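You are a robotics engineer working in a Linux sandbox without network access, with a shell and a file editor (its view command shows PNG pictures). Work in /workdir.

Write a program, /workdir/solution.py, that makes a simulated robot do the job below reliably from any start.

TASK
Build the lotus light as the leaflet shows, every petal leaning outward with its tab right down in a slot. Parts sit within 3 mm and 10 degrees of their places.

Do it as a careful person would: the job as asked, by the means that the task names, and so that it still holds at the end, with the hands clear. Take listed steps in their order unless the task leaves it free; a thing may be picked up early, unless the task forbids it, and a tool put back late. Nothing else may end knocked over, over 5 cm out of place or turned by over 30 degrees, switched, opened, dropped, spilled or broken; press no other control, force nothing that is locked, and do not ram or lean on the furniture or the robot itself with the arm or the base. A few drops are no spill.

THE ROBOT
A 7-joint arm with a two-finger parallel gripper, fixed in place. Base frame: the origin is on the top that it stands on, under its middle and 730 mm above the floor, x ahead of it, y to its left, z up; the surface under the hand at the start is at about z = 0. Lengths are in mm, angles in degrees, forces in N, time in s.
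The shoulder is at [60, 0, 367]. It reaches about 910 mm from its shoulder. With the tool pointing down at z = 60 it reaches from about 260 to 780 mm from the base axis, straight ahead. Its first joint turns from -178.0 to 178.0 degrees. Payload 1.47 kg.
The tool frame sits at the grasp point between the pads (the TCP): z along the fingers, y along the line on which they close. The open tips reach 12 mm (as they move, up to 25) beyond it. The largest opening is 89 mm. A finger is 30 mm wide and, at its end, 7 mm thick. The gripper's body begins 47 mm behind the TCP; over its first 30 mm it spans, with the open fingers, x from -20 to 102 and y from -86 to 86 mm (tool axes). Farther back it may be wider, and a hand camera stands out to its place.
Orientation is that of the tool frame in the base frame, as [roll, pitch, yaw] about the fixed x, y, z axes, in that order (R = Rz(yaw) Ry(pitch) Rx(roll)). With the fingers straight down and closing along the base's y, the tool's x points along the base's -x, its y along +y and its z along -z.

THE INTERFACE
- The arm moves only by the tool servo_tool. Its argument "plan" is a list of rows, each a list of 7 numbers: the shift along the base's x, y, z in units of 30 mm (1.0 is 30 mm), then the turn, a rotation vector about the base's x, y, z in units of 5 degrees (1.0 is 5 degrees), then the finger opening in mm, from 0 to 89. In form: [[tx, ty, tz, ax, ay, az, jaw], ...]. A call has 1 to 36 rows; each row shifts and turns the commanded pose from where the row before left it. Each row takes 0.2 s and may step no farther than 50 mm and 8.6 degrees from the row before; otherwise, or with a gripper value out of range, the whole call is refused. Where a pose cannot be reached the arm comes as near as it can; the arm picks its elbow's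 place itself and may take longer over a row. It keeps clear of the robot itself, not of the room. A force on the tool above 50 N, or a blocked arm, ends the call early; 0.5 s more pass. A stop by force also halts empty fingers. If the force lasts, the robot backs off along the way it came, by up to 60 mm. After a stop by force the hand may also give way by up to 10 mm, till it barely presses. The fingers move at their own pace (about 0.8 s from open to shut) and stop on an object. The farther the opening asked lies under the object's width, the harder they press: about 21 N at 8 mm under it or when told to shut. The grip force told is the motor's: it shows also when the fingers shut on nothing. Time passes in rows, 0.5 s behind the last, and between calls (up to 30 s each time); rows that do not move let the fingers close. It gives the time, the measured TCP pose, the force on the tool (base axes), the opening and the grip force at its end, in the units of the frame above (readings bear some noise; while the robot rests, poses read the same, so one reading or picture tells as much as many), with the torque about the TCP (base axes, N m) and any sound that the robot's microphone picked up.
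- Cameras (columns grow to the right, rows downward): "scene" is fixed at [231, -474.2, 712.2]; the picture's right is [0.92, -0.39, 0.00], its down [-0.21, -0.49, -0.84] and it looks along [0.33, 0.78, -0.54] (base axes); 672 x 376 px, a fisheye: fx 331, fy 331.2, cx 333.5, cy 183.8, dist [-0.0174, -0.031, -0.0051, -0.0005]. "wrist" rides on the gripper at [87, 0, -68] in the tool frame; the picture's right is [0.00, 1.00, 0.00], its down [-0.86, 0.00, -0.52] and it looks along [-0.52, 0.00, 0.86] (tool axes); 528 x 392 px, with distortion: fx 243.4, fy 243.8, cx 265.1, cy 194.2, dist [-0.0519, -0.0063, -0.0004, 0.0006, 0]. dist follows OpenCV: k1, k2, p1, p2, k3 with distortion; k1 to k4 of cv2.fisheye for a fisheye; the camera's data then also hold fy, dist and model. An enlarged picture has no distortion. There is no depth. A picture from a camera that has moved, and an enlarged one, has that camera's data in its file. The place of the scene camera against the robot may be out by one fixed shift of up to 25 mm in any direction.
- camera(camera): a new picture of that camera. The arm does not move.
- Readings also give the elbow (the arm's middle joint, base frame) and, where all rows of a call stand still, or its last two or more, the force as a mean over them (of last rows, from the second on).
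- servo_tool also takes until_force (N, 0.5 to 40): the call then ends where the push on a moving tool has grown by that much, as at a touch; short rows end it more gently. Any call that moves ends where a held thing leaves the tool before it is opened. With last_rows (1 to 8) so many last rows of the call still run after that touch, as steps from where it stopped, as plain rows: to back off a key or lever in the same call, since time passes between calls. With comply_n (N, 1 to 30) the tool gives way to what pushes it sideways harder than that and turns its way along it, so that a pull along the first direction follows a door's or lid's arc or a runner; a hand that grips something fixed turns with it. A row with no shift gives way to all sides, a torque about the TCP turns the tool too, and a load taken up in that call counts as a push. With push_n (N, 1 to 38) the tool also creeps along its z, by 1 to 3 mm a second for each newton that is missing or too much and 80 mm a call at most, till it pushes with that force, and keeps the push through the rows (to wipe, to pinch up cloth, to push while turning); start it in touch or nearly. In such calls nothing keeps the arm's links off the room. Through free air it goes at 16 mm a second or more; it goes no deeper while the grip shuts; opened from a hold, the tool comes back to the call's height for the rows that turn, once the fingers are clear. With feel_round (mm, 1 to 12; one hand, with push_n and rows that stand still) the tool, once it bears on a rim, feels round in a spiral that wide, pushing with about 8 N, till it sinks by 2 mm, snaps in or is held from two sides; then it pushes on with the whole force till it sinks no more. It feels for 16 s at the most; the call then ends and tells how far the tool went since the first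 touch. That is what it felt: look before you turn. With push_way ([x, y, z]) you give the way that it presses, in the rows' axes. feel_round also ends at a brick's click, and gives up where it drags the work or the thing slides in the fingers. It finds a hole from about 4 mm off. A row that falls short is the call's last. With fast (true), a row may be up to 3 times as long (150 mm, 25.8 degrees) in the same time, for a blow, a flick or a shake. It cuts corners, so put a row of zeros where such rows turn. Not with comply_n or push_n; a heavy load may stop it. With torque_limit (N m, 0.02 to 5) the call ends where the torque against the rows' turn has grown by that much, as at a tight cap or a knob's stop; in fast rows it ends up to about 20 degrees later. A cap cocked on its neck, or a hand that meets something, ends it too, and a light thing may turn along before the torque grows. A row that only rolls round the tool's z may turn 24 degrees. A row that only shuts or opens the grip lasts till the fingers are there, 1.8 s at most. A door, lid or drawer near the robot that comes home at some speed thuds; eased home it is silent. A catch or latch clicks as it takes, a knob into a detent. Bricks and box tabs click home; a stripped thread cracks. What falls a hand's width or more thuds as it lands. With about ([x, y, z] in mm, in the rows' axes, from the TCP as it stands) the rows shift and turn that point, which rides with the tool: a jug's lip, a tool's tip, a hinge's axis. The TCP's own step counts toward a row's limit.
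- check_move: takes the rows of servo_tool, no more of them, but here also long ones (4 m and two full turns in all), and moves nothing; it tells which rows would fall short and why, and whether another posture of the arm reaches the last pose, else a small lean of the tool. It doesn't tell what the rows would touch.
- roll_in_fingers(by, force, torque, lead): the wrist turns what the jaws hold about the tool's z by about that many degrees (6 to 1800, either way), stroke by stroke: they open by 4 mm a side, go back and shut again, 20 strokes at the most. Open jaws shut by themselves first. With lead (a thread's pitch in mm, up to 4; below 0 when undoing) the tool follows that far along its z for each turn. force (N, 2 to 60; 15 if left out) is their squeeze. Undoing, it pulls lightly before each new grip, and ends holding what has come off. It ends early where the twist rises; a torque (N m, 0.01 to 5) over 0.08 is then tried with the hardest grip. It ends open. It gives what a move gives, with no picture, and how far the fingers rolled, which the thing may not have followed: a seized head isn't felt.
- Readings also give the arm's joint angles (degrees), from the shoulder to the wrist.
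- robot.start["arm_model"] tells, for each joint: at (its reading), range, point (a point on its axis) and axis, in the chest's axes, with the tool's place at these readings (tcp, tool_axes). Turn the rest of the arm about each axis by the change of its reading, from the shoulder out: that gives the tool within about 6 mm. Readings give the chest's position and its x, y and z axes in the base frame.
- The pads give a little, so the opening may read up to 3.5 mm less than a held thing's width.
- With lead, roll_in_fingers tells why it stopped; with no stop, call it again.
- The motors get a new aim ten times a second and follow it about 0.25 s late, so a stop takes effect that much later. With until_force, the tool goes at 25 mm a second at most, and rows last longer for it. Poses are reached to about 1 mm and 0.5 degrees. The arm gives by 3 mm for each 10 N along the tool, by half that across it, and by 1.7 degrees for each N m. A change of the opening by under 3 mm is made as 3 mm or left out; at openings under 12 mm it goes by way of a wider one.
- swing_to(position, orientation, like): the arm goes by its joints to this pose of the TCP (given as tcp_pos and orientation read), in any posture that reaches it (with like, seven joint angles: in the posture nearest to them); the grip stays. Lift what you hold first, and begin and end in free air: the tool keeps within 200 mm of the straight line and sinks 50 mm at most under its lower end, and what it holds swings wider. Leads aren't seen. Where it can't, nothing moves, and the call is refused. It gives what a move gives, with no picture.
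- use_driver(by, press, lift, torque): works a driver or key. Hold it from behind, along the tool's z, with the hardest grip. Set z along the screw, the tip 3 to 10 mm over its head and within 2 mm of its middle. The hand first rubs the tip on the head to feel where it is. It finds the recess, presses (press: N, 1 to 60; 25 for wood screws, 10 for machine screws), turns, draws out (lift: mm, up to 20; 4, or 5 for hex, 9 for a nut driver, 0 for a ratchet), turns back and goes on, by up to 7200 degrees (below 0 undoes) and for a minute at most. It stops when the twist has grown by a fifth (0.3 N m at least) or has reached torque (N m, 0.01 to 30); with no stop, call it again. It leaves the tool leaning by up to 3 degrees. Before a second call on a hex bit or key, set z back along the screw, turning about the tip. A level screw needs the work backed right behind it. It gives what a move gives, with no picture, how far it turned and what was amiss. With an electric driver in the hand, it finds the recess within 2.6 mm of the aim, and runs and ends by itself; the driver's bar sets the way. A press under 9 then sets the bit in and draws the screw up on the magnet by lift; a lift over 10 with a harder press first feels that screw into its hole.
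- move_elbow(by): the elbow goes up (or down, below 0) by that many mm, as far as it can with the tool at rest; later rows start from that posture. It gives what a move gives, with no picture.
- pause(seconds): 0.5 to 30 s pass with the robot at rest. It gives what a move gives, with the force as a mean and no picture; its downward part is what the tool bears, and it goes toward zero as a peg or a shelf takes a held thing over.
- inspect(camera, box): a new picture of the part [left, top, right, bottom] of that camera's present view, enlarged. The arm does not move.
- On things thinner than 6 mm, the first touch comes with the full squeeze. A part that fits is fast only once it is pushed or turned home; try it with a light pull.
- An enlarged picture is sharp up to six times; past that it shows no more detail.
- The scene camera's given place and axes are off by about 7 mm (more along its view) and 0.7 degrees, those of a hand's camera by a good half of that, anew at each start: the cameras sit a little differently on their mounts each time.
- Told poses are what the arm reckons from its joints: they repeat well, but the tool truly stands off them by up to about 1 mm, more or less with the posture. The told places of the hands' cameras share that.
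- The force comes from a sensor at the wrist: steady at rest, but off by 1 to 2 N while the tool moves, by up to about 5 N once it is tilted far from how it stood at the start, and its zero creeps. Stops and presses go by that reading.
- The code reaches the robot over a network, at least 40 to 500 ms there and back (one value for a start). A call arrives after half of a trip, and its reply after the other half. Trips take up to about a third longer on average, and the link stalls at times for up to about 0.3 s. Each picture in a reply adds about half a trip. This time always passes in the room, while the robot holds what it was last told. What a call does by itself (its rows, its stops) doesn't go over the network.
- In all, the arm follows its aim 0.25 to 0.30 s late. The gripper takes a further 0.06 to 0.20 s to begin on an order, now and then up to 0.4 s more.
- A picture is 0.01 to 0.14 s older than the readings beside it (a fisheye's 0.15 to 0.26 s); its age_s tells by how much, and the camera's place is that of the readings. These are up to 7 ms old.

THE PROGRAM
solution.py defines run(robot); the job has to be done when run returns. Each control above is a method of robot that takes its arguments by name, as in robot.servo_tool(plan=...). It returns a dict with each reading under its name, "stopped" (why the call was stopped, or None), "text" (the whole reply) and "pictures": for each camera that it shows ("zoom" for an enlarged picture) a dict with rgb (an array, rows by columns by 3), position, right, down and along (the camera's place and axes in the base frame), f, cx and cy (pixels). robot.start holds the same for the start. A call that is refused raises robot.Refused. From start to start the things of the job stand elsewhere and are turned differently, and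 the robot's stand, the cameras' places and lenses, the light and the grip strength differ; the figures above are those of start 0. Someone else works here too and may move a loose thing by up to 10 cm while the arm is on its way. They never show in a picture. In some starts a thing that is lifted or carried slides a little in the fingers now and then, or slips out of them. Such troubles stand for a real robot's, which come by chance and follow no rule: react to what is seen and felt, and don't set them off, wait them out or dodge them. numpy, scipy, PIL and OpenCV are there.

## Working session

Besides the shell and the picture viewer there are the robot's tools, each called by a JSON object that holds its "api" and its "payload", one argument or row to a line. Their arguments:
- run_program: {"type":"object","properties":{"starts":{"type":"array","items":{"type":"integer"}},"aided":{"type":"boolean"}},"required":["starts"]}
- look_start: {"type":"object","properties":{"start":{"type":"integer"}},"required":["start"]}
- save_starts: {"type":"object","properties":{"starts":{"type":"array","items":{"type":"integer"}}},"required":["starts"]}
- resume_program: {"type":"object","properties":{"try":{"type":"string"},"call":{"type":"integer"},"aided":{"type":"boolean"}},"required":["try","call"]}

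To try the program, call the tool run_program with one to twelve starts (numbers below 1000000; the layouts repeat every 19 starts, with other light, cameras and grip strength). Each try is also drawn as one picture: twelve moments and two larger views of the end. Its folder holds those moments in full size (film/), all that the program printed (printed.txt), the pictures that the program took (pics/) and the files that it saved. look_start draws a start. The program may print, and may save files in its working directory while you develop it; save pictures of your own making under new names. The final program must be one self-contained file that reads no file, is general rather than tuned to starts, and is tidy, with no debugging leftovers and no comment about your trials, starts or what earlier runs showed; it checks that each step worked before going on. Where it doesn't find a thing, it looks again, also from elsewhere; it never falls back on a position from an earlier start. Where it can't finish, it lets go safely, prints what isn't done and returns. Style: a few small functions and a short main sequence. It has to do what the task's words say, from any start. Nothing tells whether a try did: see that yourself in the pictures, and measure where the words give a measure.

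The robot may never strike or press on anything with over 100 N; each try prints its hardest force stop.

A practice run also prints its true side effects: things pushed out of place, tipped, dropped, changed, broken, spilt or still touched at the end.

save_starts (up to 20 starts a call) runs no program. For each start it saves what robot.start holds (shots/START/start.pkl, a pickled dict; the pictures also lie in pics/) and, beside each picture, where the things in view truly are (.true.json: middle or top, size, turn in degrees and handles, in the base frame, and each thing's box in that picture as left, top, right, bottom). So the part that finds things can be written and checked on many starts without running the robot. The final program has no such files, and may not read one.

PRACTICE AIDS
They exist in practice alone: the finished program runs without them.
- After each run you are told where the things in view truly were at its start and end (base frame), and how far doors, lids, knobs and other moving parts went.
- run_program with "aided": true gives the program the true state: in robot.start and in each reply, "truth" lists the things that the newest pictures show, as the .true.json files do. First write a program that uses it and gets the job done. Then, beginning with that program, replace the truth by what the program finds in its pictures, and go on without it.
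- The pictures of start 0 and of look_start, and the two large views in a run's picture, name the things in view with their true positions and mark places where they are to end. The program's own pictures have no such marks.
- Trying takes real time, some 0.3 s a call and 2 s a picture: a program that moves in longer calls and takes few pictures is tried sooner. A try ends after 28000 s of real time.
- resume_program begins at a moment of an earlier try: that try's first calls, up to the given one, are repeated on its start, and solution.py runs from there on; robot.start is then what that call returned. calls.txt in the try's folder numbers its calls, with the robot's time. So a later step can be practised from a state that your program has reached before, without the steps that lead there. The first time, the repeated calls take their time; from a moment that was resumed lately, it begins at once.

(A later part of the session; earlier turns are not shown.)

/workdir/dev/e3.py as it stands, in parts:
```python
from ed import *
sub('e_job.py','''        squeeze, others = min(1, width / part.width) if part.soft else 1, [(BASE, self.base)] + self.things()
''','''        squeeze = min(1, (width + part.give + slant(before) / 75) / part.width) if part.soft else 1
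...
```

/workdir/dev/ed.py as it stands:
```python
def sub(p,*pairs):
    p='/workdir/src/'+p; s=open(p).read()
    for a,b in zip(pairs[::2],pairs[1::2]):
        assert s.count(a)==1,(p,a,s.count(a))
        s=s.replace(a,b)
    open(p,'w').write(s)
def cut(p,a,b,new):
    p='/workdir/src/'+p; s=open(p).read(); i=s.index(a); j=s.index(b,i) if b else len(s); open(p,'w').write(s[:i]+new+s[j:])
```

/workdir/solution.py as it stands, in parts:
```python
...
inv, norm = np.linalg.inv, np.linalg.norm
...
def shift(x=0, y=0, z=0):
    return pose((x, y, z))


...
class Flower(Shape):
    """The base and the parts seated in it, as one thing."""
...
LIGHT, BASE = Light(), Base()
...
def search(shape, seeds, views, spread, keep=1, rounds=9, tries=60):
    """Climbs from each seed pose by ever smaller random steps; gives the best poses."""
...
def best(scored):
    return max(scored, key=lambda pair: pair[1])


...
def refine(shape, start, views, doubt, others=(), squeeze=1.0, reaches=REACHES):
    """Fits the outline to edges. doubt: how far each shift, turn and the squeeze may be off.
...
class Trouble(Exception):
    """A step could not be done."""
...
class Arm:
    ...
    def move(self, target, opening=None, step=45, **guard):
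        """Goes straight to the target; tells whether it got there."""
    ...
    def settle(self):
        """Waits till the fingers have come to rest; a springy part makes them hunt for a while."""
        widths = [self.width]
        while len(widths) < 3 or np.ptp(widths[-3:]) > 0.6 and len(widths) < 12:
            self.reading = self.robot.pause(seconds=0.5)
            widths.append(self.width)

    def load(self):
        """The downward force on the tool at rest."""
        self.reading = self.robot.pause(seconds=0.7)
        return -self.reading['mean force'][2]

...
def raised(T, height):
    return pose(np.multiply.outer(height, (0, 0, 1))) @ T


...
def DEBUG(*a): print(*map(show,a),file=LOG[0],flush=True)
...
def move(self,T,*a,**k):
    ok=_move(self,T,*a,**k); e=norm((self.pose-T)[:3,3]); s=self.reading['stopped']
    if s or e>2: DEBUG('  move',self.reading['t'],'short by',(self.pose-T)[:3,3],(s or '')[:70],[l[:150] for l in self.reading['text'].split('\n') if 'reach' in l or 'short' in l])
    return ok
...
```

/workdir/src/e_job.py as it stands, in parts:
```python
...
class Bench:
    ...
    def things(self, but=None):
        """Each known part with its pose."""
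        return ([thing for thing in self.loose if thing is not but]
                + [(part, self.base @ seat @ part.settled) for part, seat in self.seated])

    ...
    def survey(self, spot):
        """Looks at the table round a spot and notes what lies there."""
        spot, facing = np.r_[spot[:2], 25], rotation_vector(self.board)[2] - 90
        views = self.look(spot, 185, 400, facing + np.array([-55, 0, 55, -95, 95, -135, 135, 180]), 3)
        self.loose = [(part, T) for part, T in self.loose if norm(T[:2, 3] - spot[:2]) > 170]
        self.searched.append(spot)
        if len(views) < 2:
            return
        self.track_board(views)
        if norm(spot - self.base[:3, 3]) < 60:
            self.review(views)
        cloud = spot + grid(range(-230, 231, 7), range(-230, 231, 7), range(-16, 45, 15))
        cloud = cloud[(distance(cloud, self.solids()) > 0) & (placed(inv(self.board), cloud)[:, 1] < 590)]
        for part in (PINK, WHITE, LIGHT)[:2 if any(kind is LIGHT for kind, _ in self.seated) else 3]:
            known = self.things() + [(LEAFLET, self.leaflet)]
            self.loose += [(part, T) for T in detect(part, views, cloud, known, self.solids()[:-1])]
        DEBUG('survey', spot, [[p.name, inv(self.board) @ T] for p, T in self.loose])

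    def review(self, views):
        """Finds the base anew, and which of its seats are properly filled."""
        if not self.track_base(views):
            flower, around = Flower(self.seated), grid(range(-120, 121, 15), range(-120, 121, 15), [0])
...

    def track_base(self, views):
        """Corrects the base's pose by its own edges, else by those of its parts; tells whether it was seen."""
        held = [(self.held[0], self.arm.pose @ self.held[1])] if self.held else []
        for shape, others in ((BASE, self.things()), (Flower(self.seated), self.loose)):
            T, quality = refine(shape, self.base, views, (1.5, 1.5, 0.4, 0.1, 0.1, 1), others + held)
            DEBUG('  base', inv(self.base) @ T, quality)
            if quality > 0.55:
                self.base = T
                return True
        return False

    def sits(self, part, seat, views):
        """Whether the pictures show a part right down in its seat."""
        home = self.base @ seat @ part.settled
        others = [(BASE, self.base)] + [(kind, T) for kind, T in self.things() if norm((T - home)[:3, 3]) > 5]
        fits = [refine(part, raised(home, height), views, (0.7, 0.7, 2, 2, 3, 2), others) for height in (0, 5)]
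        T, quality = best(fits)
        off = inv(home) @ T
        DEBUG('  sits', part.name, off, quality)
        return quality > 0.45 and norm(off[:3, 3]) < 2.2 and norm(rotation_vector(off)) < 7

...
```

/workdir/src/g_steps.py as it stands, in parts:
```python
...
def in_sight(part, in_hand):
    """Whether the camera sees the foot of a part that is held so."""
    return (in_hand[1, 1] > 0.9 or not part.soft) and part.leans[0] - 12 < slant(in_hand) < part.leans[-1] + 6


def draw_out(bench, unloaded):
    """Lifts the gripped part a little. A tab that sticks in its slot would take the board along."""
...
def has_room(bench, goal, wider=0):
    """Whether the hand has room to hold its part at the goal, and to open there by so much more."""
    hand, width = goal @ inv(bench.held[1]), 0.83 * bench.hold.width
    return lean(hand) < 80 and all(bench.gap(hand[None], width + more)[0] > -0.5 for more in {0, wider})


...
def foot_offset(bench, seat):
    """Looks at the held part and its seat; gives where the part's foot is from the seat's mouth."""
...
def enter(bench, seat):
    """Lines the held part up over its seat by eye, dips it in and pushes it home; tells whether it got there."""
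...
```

```bash
cd /workdir; cat src/g_steps.py; cat dev/build.sh dev/z_dev.py dev/z_log.py dev/ed.py dev/res.sh dev/f.sh
```

```text
# ---------------------------------------------------------------- the steps of the job

def find(bench, part):
    """Looks for all loose parts of a kind, first where the kit keeps them, then all over the table."""
    kept = {LIGHT: (60, -60), PINK: (-5, 310), WHITE: (-5, -280)}[part]
    elsewhere = sorted(product((-180, 40), (-440, -220, 220, 440)), key=lambda spot: norm(np.subtract(spot, kept)))
    for x, y in [kept, inv(bench.board)[:2] @ bench.base[:, 3], *elsewhere, (-180, 0), (140, 0)]:
        spot = placed(bench.board, (x, y, 25))[0]
        known = sum(kind is part for kind, _ in bench.things())
        if known < part.count and all(norm(spot - other) > 60 for other in bench.searched):
            bench.survey(spot)
    if not any(kind is part for kind, _ in bench.loose):
        raise Trouble(f'no {part.name} was found')


def close_on(arm, part, hold):
    """Takes hold. A petal's blade is to be held lightly bent, which narrows its tab; if it springs flat, anew."""
    for attempt, squeeze in enumerate((10, 8, 8)):
        if attempt:
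            arm.grip(hold.width + 4)
        arm.grip(max(hold.width - squeeze, 0))
        arm.settle()
        DEBUG('  closed', arm.width, arm.reading['finger_force'], arm.reading['force'])
        if not part.soft or hold is not part.holds[0] or arm.reading['finger_force'] < 12:
            return


def check_held(bench):
    """A springy part makes the fingers hunt, so a slack grip is felt more than once."""
    arm, part = bench.arm, bench.held[0]
    DEBUG('  grip', bench.arm.opening, bench.arm.width, bench.arm.reading['finger_force'])
    for _ in range(3):
        if arm.reading['finger_force'] > 0.8:
            return
        arm.settle()
    bench.focus = arm.pose[:3, 3] if arm.slip is None else arm.slip
    release(bench)
    raise Trouble(f'the {part.name} has left the fingers')


def look_at_held(bench):
    """Checks the grip and finds the part in the fingers; tells whether the camera can watch it go into a seat."""
    check_held(bench)
    return bench.hold is bench.held[0].holds[0] and bench.measure_held() and in_sight(*bench.held)


def in_sight(part, in_hand):
    """Whether the camera sees the foot of a part that is held so."""
    return (in_hand[1, 1] > 0.9 or not part.soft) and part.leans[0] - 12 < slant(in_hand) < part.leans[-1] + 6


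def draw_out(bench, unloaded):
    """Lifts the gripped part a little. A tab that sticks in its slot would take the board along."""
    arm, part, start = bench.arm, bench.held[0], bench.arm.aim
    arm.move(raised(start, 18), step=3)
    if arm.load() - unloaded > 1.2:
        arm.move(start, step=2)
        release(bench)
        raise Trouble(f'the {part.name} did not come free')


def pick(bench, plan):
    """Takes a part from above, after two looks to see that it still lies there."""
    arm, (part, T), grasp = bench.arm, plan.thing, plan.grasp
    bench.tried.append(T @ plan.stance)
    if not bench.approach(T @ grasp, plan.onward):
        raise Trouble(f'the {part.name} is out of reach')
    others = bench.things(plan.thing) + [(BASE, bench.base)]
    for height in (HOVER - (T @ grasp)[2, 3], 45):
        arm.move(raised(T @ grasp, height), plan.hold.opening)
        T, quality = refine(part, T, [bench.photo(placed(T, (8, 0, 20))[0], 52)], (1, 1, 0.7, 1, 1, 1), others)
        DEBUG('  seen', inv(plan.thing[1]) @ T, quality)
        if quality < 0.45:
            raise Trouble(f'the {part.name} is no longer where it was')
    unloaded = arm.load()
    if not arm.move(T @ grasp, until_force=3):
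        raise Trouble(f'the fingers met something on the way to the {part.name}')
    bench.loose = [other for other in bench.loose if other is not plan.thing]
    close_on(arm, part, plan.hold)
    in_hand = inv(arm.pose) @ T
    in_hand[1, 3] -= (in_hand @ plan.hold.frame)[1, 3]  # the jaws centre what they grip
    bench.held, bench.hold, bench.fumbles, arm.slip = (part, in_hand), plan.hold, 0, None
    draw_out(bench, unloaded)
    arm.move(bench.lifted(arm.aim, arm.aim[:3, 3]), step=20)


def push_clear(bench, part):
    """Pushes a part that cannot be gripped where it lies to a more open place."""
    arm = bench.arm
    for path in (path for thing in bench.loose if thing[0] is part for path in pushes(bench, thing)):
        bench.tried.append(path[0])
        if bench.approach(path[0], [arm.joints]):
            DEBUG('PUSH', inv(bench.board) @ path[0], inv(bench.board) @ path[-1])
            arm.move(raised(path[0], 40), 0)
            if arm.move(path[0], until_force=3):
                arm.move(path[-1], step=5, until_force=8)
            bench.focus = arm.pose[:3, 3]
            arm.move(raised(arm.aim, 40), step=12)
            raise Trouble(f'the {part.name} had to be pushed into the open')
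    bench.tried = []
    raise Trouble(f'no way was found to take hold of a {part.name}')


def has_room(bench, goal, wider=0):
    """Whether the hand has room to hold its part at the goal, and to open there by so much more."""
    hand, width = goal @ inv(bench.held[1]), 0.83 * bench.hold.width
    return lean(hand) < 80 and all(bench.gap(hand[None], width + more)[0] > -0.5 for more in {0, wider})


def carry(bench, goals, wider=0):
    """Brings the held part above the first goal that the hand has room at, and gives that goal.

    The arm keeps near its posture, unless something has gone wrong with this part in that posture.
    """
    near = [] if bench.fumbles else [bench.arm.joints]
    for goal in goals:
        hand = goal @ inv(bench.held[1])
        if has_room(bench, goal, wider) and (near and bench.skim(hand) or bench.approach(hand, near)):
            return goal
    return None


def release(bench, wider=-2):
    arm = bench.arm
    arm.grip(bench.hold.opening + wider)
    bench.held = None
    arm.move(raised(arm.aim, 40), step=12)


def foot_offset(bench, seat):
    """Looks at the held part and its seat; gives where the part's foot is from the seat's mouth."""
    part = bench.held[0]
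    check_held(bench)
    mouth = seat @ shift(z=part.sunk - part.tab)
    view = bench.photo(placed(bench.base @ mouth, (4, 0, 14))[0], 44)
    if not bench.measure_held(view):
        raise Trouble(f'the {part.name} could not be made out in the fingers')
    bench.track_base([view])
    foot = bench.arm.pose @ bench.held[1] @ shift(z=-part.tab)
    DEBUG('  foot', inv(bench.base @ mouth) @ foot, bench.arm.reading['force'])
    return (inv(bench.base @ seat) @ foot)[:3, 3] - (0, 0, part.sunk - part.tab)


def lower(bench, seat, height, step, force=4):
    """Gently brings the held part in line with its seat, with its foot so high above the seat's mouth."""
    (part, in_hand), goal = bench.held, bench.base @ seat
    if not (has_room(bench, raised(goal, 1)) and (height < 0 or in_sight(part, in_hand))):
        raise Trouble(f'the {part.name} has slid in the fingers')
    if not bench.arm.move(raised(goal, part.sunk + height) @ inv(in_hand), step=step, until_force=force) and height > 0:
        raise Trouble(f'the {part.name} could not be brought over its seat')


def enter(bench, seat):
    """Lines the held part up over its seat by eye, dips it in and pushes it home; tells whether it got there."""
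    sunk = bench.held[0].sunk
    for _ in range(3):
        lower(bench, seat, 2.5, 5)
        offset = foot_offset(bench, seat)
        if norm(offset[:2]) < 0.9:
            break
    if norm(offset[:2]) > 2:
        raise Trouble(f'the {bench.held[0].name} could not be lined up with its seat')
    for depth, step, force in ((4, 1.5, 3), (sunk + 1.5, 3, 3), (sunk + 1.5, 2, 6)):
        lower(bench, seat, -depth, step, force)
        offset = foot_offset(bench, seat)
        if offset[2] > -1.2 or norm(offset[:2]) > 3.5:
            return False
        if offset[2] < 1.5 - sunk:
            return True
    return offset[2] < 3 - sunk


def insert(bench, seat):
    """Puts the held part right down into the seat below it, lets go and checks it."""
    arm, part = bench.arm, bench.held[0]
    if not bench.track_base([bench.photo(bench.base[:3, 3], 85)]):
        bench.survey(bench.base[:3, 3])
        raise Trouble('the base was not where it had been')
    lower(bench, seat, 12, 5)
    foot_offset(bench, seat)
    for outward in (-0.2, -0.9, 0.5, -1.6, 1.2):
        if enter(bench, seat @ shift(outward)):
            break
        arm.move(raised(arm.aim, 6), step=3)
    else:
        raise Trouble(f'the {part.name} did not go into its seat')
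    DEBUG('  home', inv(bench.base @ seat) @ arm.pose @ bench.held[1], arm.reading['force'], arm.width, arm.reading['finger_force'])
    release(bench)
    views = [bench.photo(placed(bench.base @ seat, (4, 0, 22))[0], 55)]
    bench.seated.append((part, seat))
    bench.track_base(views)
    if not bench.sits(part, seat, views):
        bench.seated.pop()
        raise Trouble(f'the {part.name} does not sit right')


def lay_down(bench):
    """Lays the held part on a free place of the board."""
    arm, (part, in_hand) = bench.arm, bench.held
    groups = resting_poses(bench, part, arm.pose @ in_hand)
    goal = carry(bench, [raised(goal, height) for goals in groups for height in (0, 6, 15) for goal in goals], 25)
    if goal is None:
        raise Trouble(f'no place was found to lay the {part.name} down')
    check_held(bench)
    DEBUG('lay', inv(bench.board) @ goal, lean(goal @ inv(in_hand)))
    bench.tried.append(goal)
    arm.move(goal @ inv(in_hand), until_force=3)
    if (arm.pose @ in_hand - goal)[2, 3] > 20:
        raise Trouble(f'the hand met something as it laid the {part.name} down')
    release(bench, 12)
    bench.disturbed.append(goal[:3, 3])


def place(bench):
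    """Seats the held part if the camera can watch it go in; else lays it down for a better grasp."""
    arm, part = bench.arm, bench.held[0]
    watched = look_at_held(bench) and bench.fumbles < 3
    goal = carry(bench, bench.free_seats(part, arm.pose @ bench.held[1]) if watched else [])
    DEBUG('place', part.name, bench.held[1], watched, goal is not None)
    if goal is None:
        bench.setbacks, bench.searched = bench.setbacks + 1, []
        lay_down(bench)
    else:
        bench.focus = bench.base[:3, 3]
        look_at_held(bench)
        insert(bench, inv(bench.base) @ goal)
        bench.setbacks, bench.tried = 0, []


def recover(bench):
    """After a mishap: draws the hand back, and notes the place of the work for a new look."""
    bench.setbacks, bench.fumbles, bench.searched = bench.setbacks + 1, bench.fumbles + 1, []
    near_base = norm((bench.focus - bench.base[:3, 3])[:2]) < 110
    bench.disturbed.append(bench.base[:3, 3] if near_base else bench.focus)
    if bench.held:
        bench.arm.move(bench.lifted(bench.arm.aim, bench.arm.aim[:3, 3]), step=5)


def missing(bench):
    return [part for part in SEATS for _ in range(part.count - sum(kind is part for kind, _ in bench.seated))]


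def take_step(bench):
    """Does what is next: to set the held part down, to look where things may have changed, or to pick a part."""
    if bench.held:
        place(bench)
        if not missing(bench):
            bench.disturbed.append(bench.base[:3, 3])
    elif bench.disturbed:
        spot = bench.disturbed[-1]
        bench.disturbed = [other for other in bench.disturbed if norm((other - spot)[:2]) > 40]
        bench.survey(spot)
    else:
        find(bench, missing(bench)[0])
        plan = choose(bench, missing(bench)[0])
        if plan is None:
            return push_clear(bench, missing(bench)[0])
        DEBUG('PICK', plan.thing[0].name, inv(bench.board) @ plan.thing[1], 'hold', [h is plan.hold for h in plan.thing[0].holds].index(True), inv(plan.grasp) @ plan.hold.frame @ DOWN, 'lean', lean(plan.thing[1] @ plan.grasp), time.process_time())
        pick(bench, plan)


def build(bench):
    """Seats part after part in the leaflet's order, until a last look shows them all in place."""
    bench.focus = bench.base[:3, 3]
    for _ in range(200):
        if not (missing(bench) or bench.disturbed) or bench.setbacks > 20:
            return
        try:
            take_step(bench)
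        except Trouble as trouble:
            print(f'Looking again: {trouble}.')
            recover(bench)


def run(robot):
    bench = Bench(robot)
    try:
        bench.find_workplace()
        build(bench)
        if bench.held:
            lay_down(bench)
    except Trouble as trouble:
        print(f'Stopped: {trouble}.')
    bench.arm.move(hovering(bench.arm.aim))
    left = ', '.join(part.name for part in missing(bench))
    print(f'Not in place: {left}.' if left else 'The lotus light is built.')
#!/bin/sh
cd /workdir; cat src/*.py dev/z_dev.py > dev/lotus.py
[ -n "$1" ] && cat src/*.py dev/z_dev.py dev/z_log.py dev/$1 > solution.py
exit 0

import pickle, time
np.set_printoptions(precision=2, suppress=True, linewidth=200)
def show(a):
    if isinstance(a,np.ndarray) and a.shape==(4,4): return f'{a[:3,3].round(2)}<{Rotation.from_matrix(a[:3,:3]).as_euler("ZYX",degrees=True).round(1)}'
    if isinstance(a,(float,np.floating)): return f'{a:.2f}'
    if isinstance(a,list): return '['+' '.join(map(show,a))+']'
    return str(a)
LOG=[None]
def DEBUG(*a): print(*map(show,a),file=LOG[0],flush=True)
LOG[0]=open('log.txt','w')
_print=print
def print(*a,**k):
    _print(*a,**k)
    if not k: _print('!!',*a,file=LOG[0],flush=True)
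_photo=Bench.photo; _n=[0]
def photo(self,point,radius):
    v=_photo(self,point,radius); _n[0]+=1
    pickle.dump(dict(rgb=np.uint8(v.rgb),hand=v.hand,width=v.width,told=v.told,f=v.f,middle=v.middle,mount=self.eye.mount,grey=self.eye.grey,base=self.base,board=self.board,point=point,held=self.held and (self.held[0].name,self.held[1]),things=[(p.name,T) for p,T in self.things()],t=self.arm.reading['t']),open(f'v{_n[0]:03d}.pkl','wb')); DEBUG('photo',_n[0],self.arm.reading['t'],v.hand)
    return v
Bench.photo=photo
_swing=Arm.swing
def swing(self,q):
    q0=self.joints; ok=_swing(self,q); e=np.abs(self.joints-q)[[1,3,4,5,6]].max()
    if not ok or e>12 or self.reading['stopped']: DEBUG('SWING',ok,q.round(),q0.round(),self.joints.round(),self.reading['stopped'])
    return ok
Arm.swing=swing
_move=Arm.move
def move(self,T,*a,**k):
    ok=_move(self,T,*a,**k); e=norm((self.pose-T)[:3,3]); s=self.reading['stopped']
    if s or e>2: DEBUG('  move',self.reading['t'],'short by',(self.pose-T)[:3,3],(s or '')[:70],[l[:150] for l in self.reading['text'].split('\n') if 'reach' in l or 'short' in l])
    return ok
Arm.move=move
_cr=Arm.can_reach
def can_reach(self,*T):
    ok=_cr(self,*T); DEBUG('  reach',len(T),ok,self.joints.round()); return ok
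Arm.can_reach=can_reach
_glide=Arm.glide
def glide(self,a,b):
    if self.reading['finger_force']>0.8 and self.opening>22 and sys._getframe(1).f_code.co_name=='travel':
        P=self.forward(np.linspace(a,b,20))[0]; DEBUG('  leg',a.round(),b.round(),'z',P[:,2,3].min().round(),P[:,2,3].max().round(),'lean',round(max(map(lean,P))),'len',norm(np.diff(P[:,:3,3],axis=0),axis=1).sum().round(),norm((P[0]-P[-1])[:3,3]).round())
    _glide(self,a,b)
Arm.glide=glide
import sys
_fw=Bench.find_workplace
def fw(b):
    _fw(b); DEBUG('base',b.base,'board',b.board,'leaflet',inv(b.board)@b.leaflet,'mount',b.eye.mount,'grey',b.eye.grey,'rms',np.sqrt(np.mean(b.cal[:-7]**2))*2,b.cal[-7:])
    pickle.dump(dict(base=b.base,board=b.board,leaflet=b.leaflet,start={k:v for k,v in b.arm.robot.start.items()}),open('state.pkl','wb'))
Bench.find_workplace=fw
def sub(p,*pairs):
    p='/workdir/src/'+p; s=open(p).read()
    for a,b in zip(pairs[::2],pairs[1::2]):
        assert s.count(a)==1,(p,a,s.count(a))
        s=s.replace(a,b)
    open(p,'w').write(s)
def cut(p,a,b,new):
    p='/workdir/src/'+p; s=open(p).read(); i=s.index(a); j=s.index(b,i) if b else len(s); open(p,'w').write(s[:i]+new+s[j:])
#!/bin/sh
for r in "$@"; do for d in /workdir/runs/$r*; do echo "== $(basename $d): picks $(grep -c PICK $d/log.txt) laydowns $(grep -c '^lay' $d/log.txt) rigid $(grep '  home' $d/log.txt | awk '$NF>12' | wc -l) drops $(grep -c DROP $d/log.txt) t $(grep '^photo' $d/log.txt | tail -1 | cut -d' ' -f3)"; grep -n "!!\|SWING True\|blocked\|would meet\|DROP" $d/log.txt | cut -c1-150 | sed 's/Looking again: //'; done; done
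#!/bin/sh
# f.sh RUN from to [extra grep -v]
echo "== $1"; grep -n "" /workdir/runs/$1/log.txt | grep -v "survey\|detect\|SWING False\|  grip${4:+\\|$4}" | awk -F: -v a=$2 -v b=$3 '$1>=a && $1<=b' | sed 's/; the commanded pose is//; s/the force on the tool changed by as much as was aske/force/; s/ \[\]$//; s/  */ /g' | cut -c1-170
```

```bash
cd /workdir; cat dev/t52.py; cat dev/off.py; cat dev/z_full.py | head -20; ls runs | tail -15
```

```text
from off import *
import lotus,re; lotus.DEBUG=lambda *a:None
for run in ('038_start25','038_start24','038_start19','038_start27','037_start13'):
    k=0; todo=[]
    for l in open(glob.glob(f'/workdir/runs/{run}*')[0]+'/log.txt'):
        if l.startswith('photo'): k=int(l.split()[1])
        if l.startswith('  base') and float(l.split()[-1])<0.55 and k not in todo: todo.append(k)
    for k in todo[:14]:
        b=bench_of(run,k); v=b.view; held=[(b.held[0],v.hand@b.held[1])] if b.held else []; out=[]
        t=time.process_time(); flower=Flower(b.seated)
        seeds=search(flower,[b.base]*6,[v],(5,5,0,0,0,4),keep=2)
        for shape,others in ((BASE,b.things()),(flower,b.loose)):
            T,q=best(refine(shape,T,[v],(3,3,0.4,0.1,0.1,2),others+held) for T in seeds); out+=[inv(b.base)@T,q]
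        print(run[-7:],k,*map(show,out),round(time.process_time()-t,1))
from vis import *
def bench_of(run,k=None):
    d0=glob.glob(f'/workdir/runs/{run}*')[0]; st=pickle.load(open(d0+'/state.pkl','rb'))
    class R: start=st['start']
    b=Bench(R); b.base=st['base']; b.board=st['board']; b.leaflet=st['leaflet']; b.fixed=[TABLE]+MOUNT+furniture(b.board,b.leaflet); b.dir=d0
    if k:
        v=loadv(f'{d0}/v{k:03d}.pkl'); d=v.d; b.base=d['base']; b.view=v; b.eye.mount=d['mount']; b.eye.grey=d['grey']
        for n,T in d['things']:
            s=[s for s in SEATS[NAMES[n]] if np.abs(b.base@s@NAMES[n].settled-T).max()<1e-6 or np.abs(b.base@s-T).max()<1e-6]
            if s: b.seated.append((NAMES[n],s[0]))
            else: b.loose.append((NAMES[n],T))
        if d['held']: b.held=(NAMES[d['held'][0]],d['held'][1])
        b.arm.reading=dict(b.arm.reading,tcp_pos=v.hand[:3,3],orientation=Rotation.from_matrix(v.hand[:3,:3]).as_euler('xyz',degrees=True),width=v.width)
    return b
036_start12
037_start13
037_start17
037_start4
037_start5
038_start19
038_start20
038_start21
038_start22
038_start23
038_start24
038_start25
038_start26
038_start27
038_start28
```

```bash
cd /workdir; sh dev/build.sh; cd dev; timeout 500 python t52.py
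```

```text
start25 76 [-5.03 -2.23  0.12]<[-5.7  0.  -0. ] 0.89 [-4.98 -2.36  0.16]<[-5.6  0.   0. ] 0.84 0.3
start25 77 [-4.74 -2.01  0.14]<[-5.7  0.   0. ] 0.91 [-4.67 -2.16  0.21]<[-5.7  0.   0. ] 0.84 0.4
start25 78 [-4.96 -1.94  0.12]<[-5.6  0.  -0. ] 0.91 [-4.94 -2.06  0.16]<[-5.6  0.   0. ] 0.83 0.4
start25 79 [-4.81 -1.98  0.07]<[-5.7  0.  -0. ] 0.94 [-4.81 -2.1   0.1 ]<[-5.7  0.   0. ] 0.85 0.4
start25 80 [-5.63 -2.31  0.05]<[-5.3  0.  -0. ] 0.92 [-5.55 -2.53  0.19]<[-5.3  0.  -0. ] 0.85 0.4
start25 81 [-4.87 -1.91  0.01]<[-5.9  0.  -0. ] 0.91 [-4.81 -2.07  0.09]<[-5.9  0.   0. ] 0.84 0.4
start25 82 [-4.82 -1.85 -0.01]<[-5.8  0.  -0. ] 0.90 [-4.8  -2.02  0.07]<[-5.9  0.   0. ] 0.84 0.4
start25 83 [-4.98 -1.71  0.14]<[-5.8  0.  -0. ] 0.93 [-4.94 -1.93  0.26]<[-5.9  0.   0. ] 0.86 0.4
start25 84 [-5.16 -0.98 -0.17]<[-6.8 -0.  -0. ] 0.73 [-4.9  -1.84  0.28]<[-5.8 -0.  -0. ] 0.81 0.4
start25 85 [-5.12 -1.98  0.23]<[-1.2 -0.   0. ] 0.48 [-4.48 -2.68  0.72]<[-4.7  0.  -0. ] 0.79 0.4
start25 86 [-5.23 -2.34  0.44]<[-5.8  0.  -0. ] 0.74 [-5.19 -2.48  0.51]<[-5.8  0.   0. ] 0.74 0.4
start25 102 [-4.37 -8.15  0.06]<[-1.7  0.  -0. ] 0.86 [-4.11 -8.16  0.47]<[-1.6  0.  -0. ] 0.85 0.3
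start25 105 [-3.71 -8.26  0.04]<[-1.9 -0.   0. ] 0.82 [-3.77 -8.33  0.07]<[-1.7  0.   0. ] 0.79 0.2
start25 190 [-0.69  0.23  0.  ]<[0.6 0.  0. ] 0 [-0.07 -0.17  0.54]<[ 0.3 -0.   0. ] 0.55 0.8
start24 84 [-4.9   2.38 -0.07]<[-5.8  0.   0. ] 0.89 [-4.95  2.34 -0.07]<[-5.8 -0.   0. ] 0.86 0.4
start24 85 [-5.1   1.8  -0.11]<[-5.8 -0.  -0. ] 0.89 [-5.1   1.61  0.05]<[-5.7 -0.   0. ] 0.87 0.4
start24 86 [-4.9   1.64  0.07]<[-5.7  0.   0. ] 0.89 [-4.87  1.41  0.27]<[-5.6  0.   0. ] 0.87 0.4
start24 87 [-5.13  1.48 -0.01]<[-5.8  0.  -0. ] 0.91 [-5.09  1.32  0.12]<[-5.6  0.   0. ] 0.87 0.4
start24 88 [-4.93  1.57 -0.05]<[-5.8  0.  -0. ] 0.90 [-4.89  1.38  0.1 ]<[-5.6  0.   0. ] 0.86 0.4
start24 89 [-4.87  1.73  0.09]<[-5.7  0.   0. ] 0.89 [-4.86  1.51  0.28]<[-5.6 -0.   0. ] 0.87 0.4
start24 90 [-5.17  1.67  0.1 ]<[-5.8  0.   0. ] 0.91 [-5.15  1.43  0.31]<[-5.6 -0.   0. ] 0.87 0.4
start24 91 [-5.33  1.75  0.02]<[-5.7  0.  -0. ] 0.92 [-5.3   1.61  0.12]<[-5.6  0.   0. ] 0.88 0.4
start24 92 [-5.17  1.88  0.08]<[-5.8  0.   0. ] 0.90 [-5.15  1.68  0.23]<[-5.6  0.   0. ] 0.86 0.4
start24 95 [-5.09  2.04  0.08]<[-5.7 -0.   0. ] 0.81 [-5.12  1.95  0.16]<[-5.7 -0.   0.1] 0.81 0.3
start24 174 [-0.7  -0.71 -0.01]<[-1.2 -0.  -0. ] 0.39 [-0.29 -0.35  0.21]<[-0.9  0.  -0. ] 0.70 0.9
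start24 175 [-2.32 -0.24 -0.  ]<[0.1 0.  0. ] 0 [-0.23 -0.29  0.1 ]<[-0.  0. -0.] 0.73 0.9
start24 196 [-3.56  2.75  0.  ]<[1. 0. 0.] 0 [-0.84  0.57  0.08]<[-1.5 -0.   0. ] 0.64 1.0
start24 201 [-3.91  1.42  0.  ]<[0.2 0.  0. ] 0 [-0.56  0.34  0.19]<[ 0.6 -0.   0. ] 0.56 0.9
start19 205 [ 0.3  -0.24  0.04]<[ 0.2  0.  -0. ] 0.46 [ 0.27 -0.28  1.04]<[ 0.1  0.  -0. ] 0.79 0.6
start27 76 [  1.13 -10.77   0.09]<[ 2.8 -0.  -0. ] 0.83 [  1.27 -10.74   0.09]<[ 2.9  0.  -0. ] 0.90 0.4
start27 138 [-1.37  0.37 -0.  ]<[0.1 0.  0. ] 0 [0.22 0.63 0.31]<[ 0.3  0.1 -0. ] 0.60 0.9
start13 256 [ 2.02  6.25 -0.48]<[-0.4 -0.  -0. ] 0.53 [ 1.91  6.59 -0.99]<[-0.4 -0.  -0.1] 0.68 0.7
start13 259 [3.5  6.96 0.  ]<[-0.4 -0.   0. ] 0.53 [ 3.38  7.06 -0.66]<[-0.3 -0.   0. ] 0.79 0.5
```

```bash
cd /workdir; a=$(grep -n "^photo 73 " runs/038_start25/log.txt | cut -d: -f1); sh dev/f.sh 038_start25 $a $((a+40)); a=$(grep -n "^photo 81 " runs/038_start24/log.txt | cut -d: -f1); sh dev/f.sh 038_start24 $a $((a+36))
```

```text
== 038_start25
288:photo 73 417.40 [270.4 12.1 84.3]<[ -64.8 10.4 -178.3]
289: held [0.01 0.01 0.01]<[ 0. 0. -0.1] 0.77 47.70 2.10
290: base [-0.01 0.14 -0.02]<[-0. 0. -0.] 0.95
291: foot [ 0.31 -0.14 3.09]<[-0.2 -0. 0.1] [-0.20 0.10 0.20]
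293:photo 74 419.30 [270.6 12.1 77.2]<[ -64.8 10.4 -178.3]
294: held [-0.74 0.17 0.94]<[0.4 1.5 0.7] 0.71 47.70 2.50
295: base [-0.12 0.03 0.04]<[ 0. 0. -0.] 0.94
296: foot [-0.93 -0.09 -3.09]<[0.2 1.4 0.8] [-0.40 0.30 0.40]
297: move 420.90 short by [0.8 0.95 9.32] stopped in row 3: force
299:photo 75 420.90 [270.8 12.4 74.4]<[ -64.6 10.7 -177.8]
300: held [-0.53 0.69 0.61]<[3.6 3.8 4.8] 0.74 47.70 2.80
301: base [-0.86 -0.68 -0.03]<[-1.7 0. -0. ] 0.91
302: foot [-1.53 1.49 -5.2 ]<[5.7 4.9 5.2] [-0.20 0.40 0.40]
303: move 422.90 short by [-0.3 1.02 5.45] stopped in row 5: force
305:photo 76 422.90 [269.4 9.7 70.5]<[ -67.1 13.9 -174.3]
306: held [-1.14 0.21 1.49]<[-0.2 3. 0.1] 0.75 48.10 3.50
307: base [-3.13 0.03 0.04]<[-0.5 0. -0. ] 0.37
308: base [-3.86 -1.58 0.3 ]<[-0.7 0. 0. ] 0.32
309: foot [-2.15 1.6 -8.29]<[2.2 4.5 2.1] [-0.30 0.20 0.20]
311:photo 77 425.60 [270.8 7.1 81.6]<[ -69. 18.2 -171.5]
312: held [-0.05 -0.4 -0.23]<[-3.6 0.2 -4.3] 0.70 47.70 2.50
313: base [-2.74 0.27 0.08]<[-0.4 0. -0. ] 0.35
314: base [-2.3 -1.54 0.25]<[-2.3 0. 0. ] 0.26
315: foot [-0.37 -2.1 1.9 ]<[-4.2 0.1 -4.5] [-0.30 0.20 0.10]
317:photo 78 426.80 [272. 8. 82.1]<[ -66.6 18.9 -176.1]
318: held [-0.12 -0.06 0.04]<[-0. 0.3 -0.1] 0.71 47.70 2.80
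319: base [-3.1 0.29 -0.05]<[-0.4 0. -0. ] 0.35
320: base [-1.62 -1.19 0.2 ]<[-1.3 0. 0. ] 0.26
321: foot [0.34 0.02 2.27]<[-0.4 0.3 -0.2] [-0.10 0.00 -0.20]
323:photo 79 429.60 [272.4 7.1 76. ]<[ -66.8 19.2 -176.3]
324: held [-0.49 0.42 0.66]<[1.9 0.3 2.5] 0.70 47.70 1.90
325: base [-2.54 0.63 0.14]<[ 0.4 0. -0. ] 0.32
326: base [-1.75 -2.78 -0.13]<[-1.2 0. -0. ] 0.29
327: foot [-0.95 1.14 -3.2 ]<[1.4 0.3 2.5] [0.00 0.60 0.50]
328: move 432.00 short by [-1.2 0.08 1.15] stopped in row 5: force
== 038_start24
314:photo 81 467.50 [ 269.8 -291.8 82.7]<[ -71.7 10.9 -179.8]
315: held [-0.04 -0.07 0.08]<[ 0.1 0. -0.1] 0.78 47.90 2.50
316: base [ 0.29 0.1 -0.02]<[ 0. -0. -0.] 0.96
317: foot [-0.14 0.18 1.97]<[-0.1 -0. -0.4] [-0.20 -0.40 -0.10]
319:photo 82 469.40 [ 270.1 -291.4 76.5]<[ -71.7 10.9 -179.7]
320: held [-1.07 0.1 0.97]<[0.1 1.6 0.2] 0.82 47.90 3.00
321: base [-0.25 0.01 0.14]<[-0. 0. 0.] 0.97
322: foot [-1.4 -0.38 -3.4 ]<[-0. 1.5 -0.3] [-0.30 -0.30 -0.20]
324:photo 83 471.40 [ 270.3 -292.2 65. ]<[ -71.6 12.2 -179.9]
325: held [-1.55 -0.62 4.08]<[6.5 4.1 6.7] 0.70 50.50 6.70
326: base [-0.23 0.12 0.03]<[-0.4 0. 0. ] 0.93
327: foot [ -3.92 0.86 -10.92]<[7. 4.4 6.7] [0.30 -1.20 0.90]
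329:photo 84 474.10 [ 267.4 -293.7 79.2]<[ -76.5 16.9 -173.1]
330: held [ 1.33 1.23 -0.94]<[-7.4 -2.9 -5.6] 0.76 55.50 23.50
331: base [-1.4 1.07 -0.03]<[0.6 0. 0. ] 0.31
332: base [-0.97 0.69 -0.02]<[-0.6 0. 0. ] 0.25
333: foot [ 1.89 -0.88 1.81]<[-7.3 -2.7 -5.9] [-0.40 -0.90 -0.50]
335:photo 85 475.60 [ 270.5 -293. 79.3]<[ -70.7 14.4 -179.3]
336: held [ 0.18 -0.12 -0.06]<[ 0.1 -0.4 -0.4] 0.79 55.50 22.80
337: base [-2.11 0.7 0.06]<[-0.4 0. 0. ] 0.34
338: base [-2.16 0.59 0.21]<[-1.4 0. 0. ] 0.29
339: foot [-0.03 0.23 1.95]<[ 0.1 -0.2 -0.4] [-0.20 -0.10 -0.60]
340: move 477.20 short by [ 0.09 -0.5 5.38] stopped in row 3: force
342:photo 86 477.20 [ 271.1 -293.1 78.7]<[ -70.6 14.5 -179.2]
343: held [-0.43 0.09 0.34]<[-0.1 0.7 0.2] 0.77 55.50 23.10
344: base [-1.11 0.4 -0.09]<[ 0.5 -0. 0. ] 0.27
345: base [-0.86 0.16 -0.06]<[-0.7 0. 0. ] 0.28
346: foot [-0.8 -0.28 1.67]<[ 0.1 0.3 -0.4] [-0.30 -0.30 -0.70]
348:photo 87 479.90 [ 270.1 -291.6 79.8]<[ -70.7 14.7 -179.7]
349: held [ 0.02 -0.02 -0.01]<[-0.1 -0. -0.1] 0.76 55.50 23.30
350: base [-2.26 0.44 0.05]<[-0.6 0. 0. ] 0.31
```

```bash
cd /workdir/dev; cat > e60.py <<'EOF'
from ed import *
cut('e_job.py','    def track_base(self, views):','    def sits(','''    def track_base(self, views):
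        """Corrects the base's pose by its own edges, else by those of its parts; tells whether it was seen."""
        held = [(self.held[0], self.arm.pose @ self.held[1])] if self.held else []
        flower = Flower(self.seated)
        for wide, doubt, enough in ((False, 1.5, 0.55), (True, 3, 0.65)):
            starts = search(flower, 6 * [self.base], views, (5, 5, 0, 0, 0, 4), keep=2) if wide else [self.base]
            for shape, others in ((BASE, self.things()), (flower, self.loose)):
                T, quality = best(refine(shape, start, views, (doubt, doubt, 0.4, 0.1, 0.1, doubt / 1.5), others + held)
                                  for start in starts)
                DEBUG('  base', inv(self.base) @ T, quality)
                if quality > enough:
                    self.base = T
                    return True
        return False

''')
sub('e_job.py','''        if norm(spot - self.base[:3, 3]) < 60:
            self.review(views)
''','''        at_base = norm(spot - self.base[:3, 3]) < 60
        if at_base:
            self.review(views)
''','''for p, T in self.loose])
''','''for p, T in self.loose])
        if not at_base and any(part.soft and T[2, 2] > 0.9 and norm((T - self.base)[:2, 3]) < 170
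                               for part, T in self.loose):  # a petal stands there: has the flower been moved?
            self.survey(self.base[:3, 3])
''')
sub('g_steps.py','''def has_room(bench, goal, wider=0):''','''def has_room(bench, goal, wider=0, slack=0.5):''',
'''width + more)[0] > -0.5 for''','''width + more)[0] > -slack for''',
'''    (part, in_hand), goal = bench.held, bench.base @ seat
    if not (has_room(bench, raised(goal, 1)) and (height < 0 or in_sight(part, in_hand))):
        raise Trouble(f'the {part.name} has slid in the fingers')
    if not bench.arm.move(raised(goal, part.sunk + height) @ inv(in_hand), step=step, until_force=force) and height > 0:
        raise Trouble(f'the {part.name} could not be brought over its seat')
''','''    arm, (part, in_hand), goal, width = bench.arm, bench.held, bench.base @ seat, bench.arm.width
    if not (has_room(bench, raised(goal, 1), slack=1.3) and (height < 0 or in_sight(part, in_hand))):
        raise Trouble(f'the {part.name} has slid in the fingers')
    if not arm.move(raised(goal, part.sunk + height) @ inv(in_hand), step=step, until_force=force) and height > 0:
        raise Trouble(f'the {part.name} could not be brought over its seat')
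    if abs(arm.width - width) > 1:
        arm.settle()
''','''    foot_offset(bench, seat)
    for outward in (-0.2, -0.9, 0.5, -1.6, 1.2):
        if enter(bench, seat @ shift(outward)):
            break
        arm.move(raised(arm.aim, 6), step=3)
''','''    unloaded = arm.load()
    for outward in (-0.2, -0.9, 0.5, -1.6, 1.2):
        foot_offset(bench, seat)
        if enter(bench, seat @ shift(outward)):
            break
        draw_out(bench, unloaded)
''','''would take the board along."""''','''would take its holder along."""''')
EOF
python e60.py; cd ..; sh dev/build.sh z_full.py; python -c "import ast;ast.parse(open('solution.py').read())"
```

```text
(no output)
```

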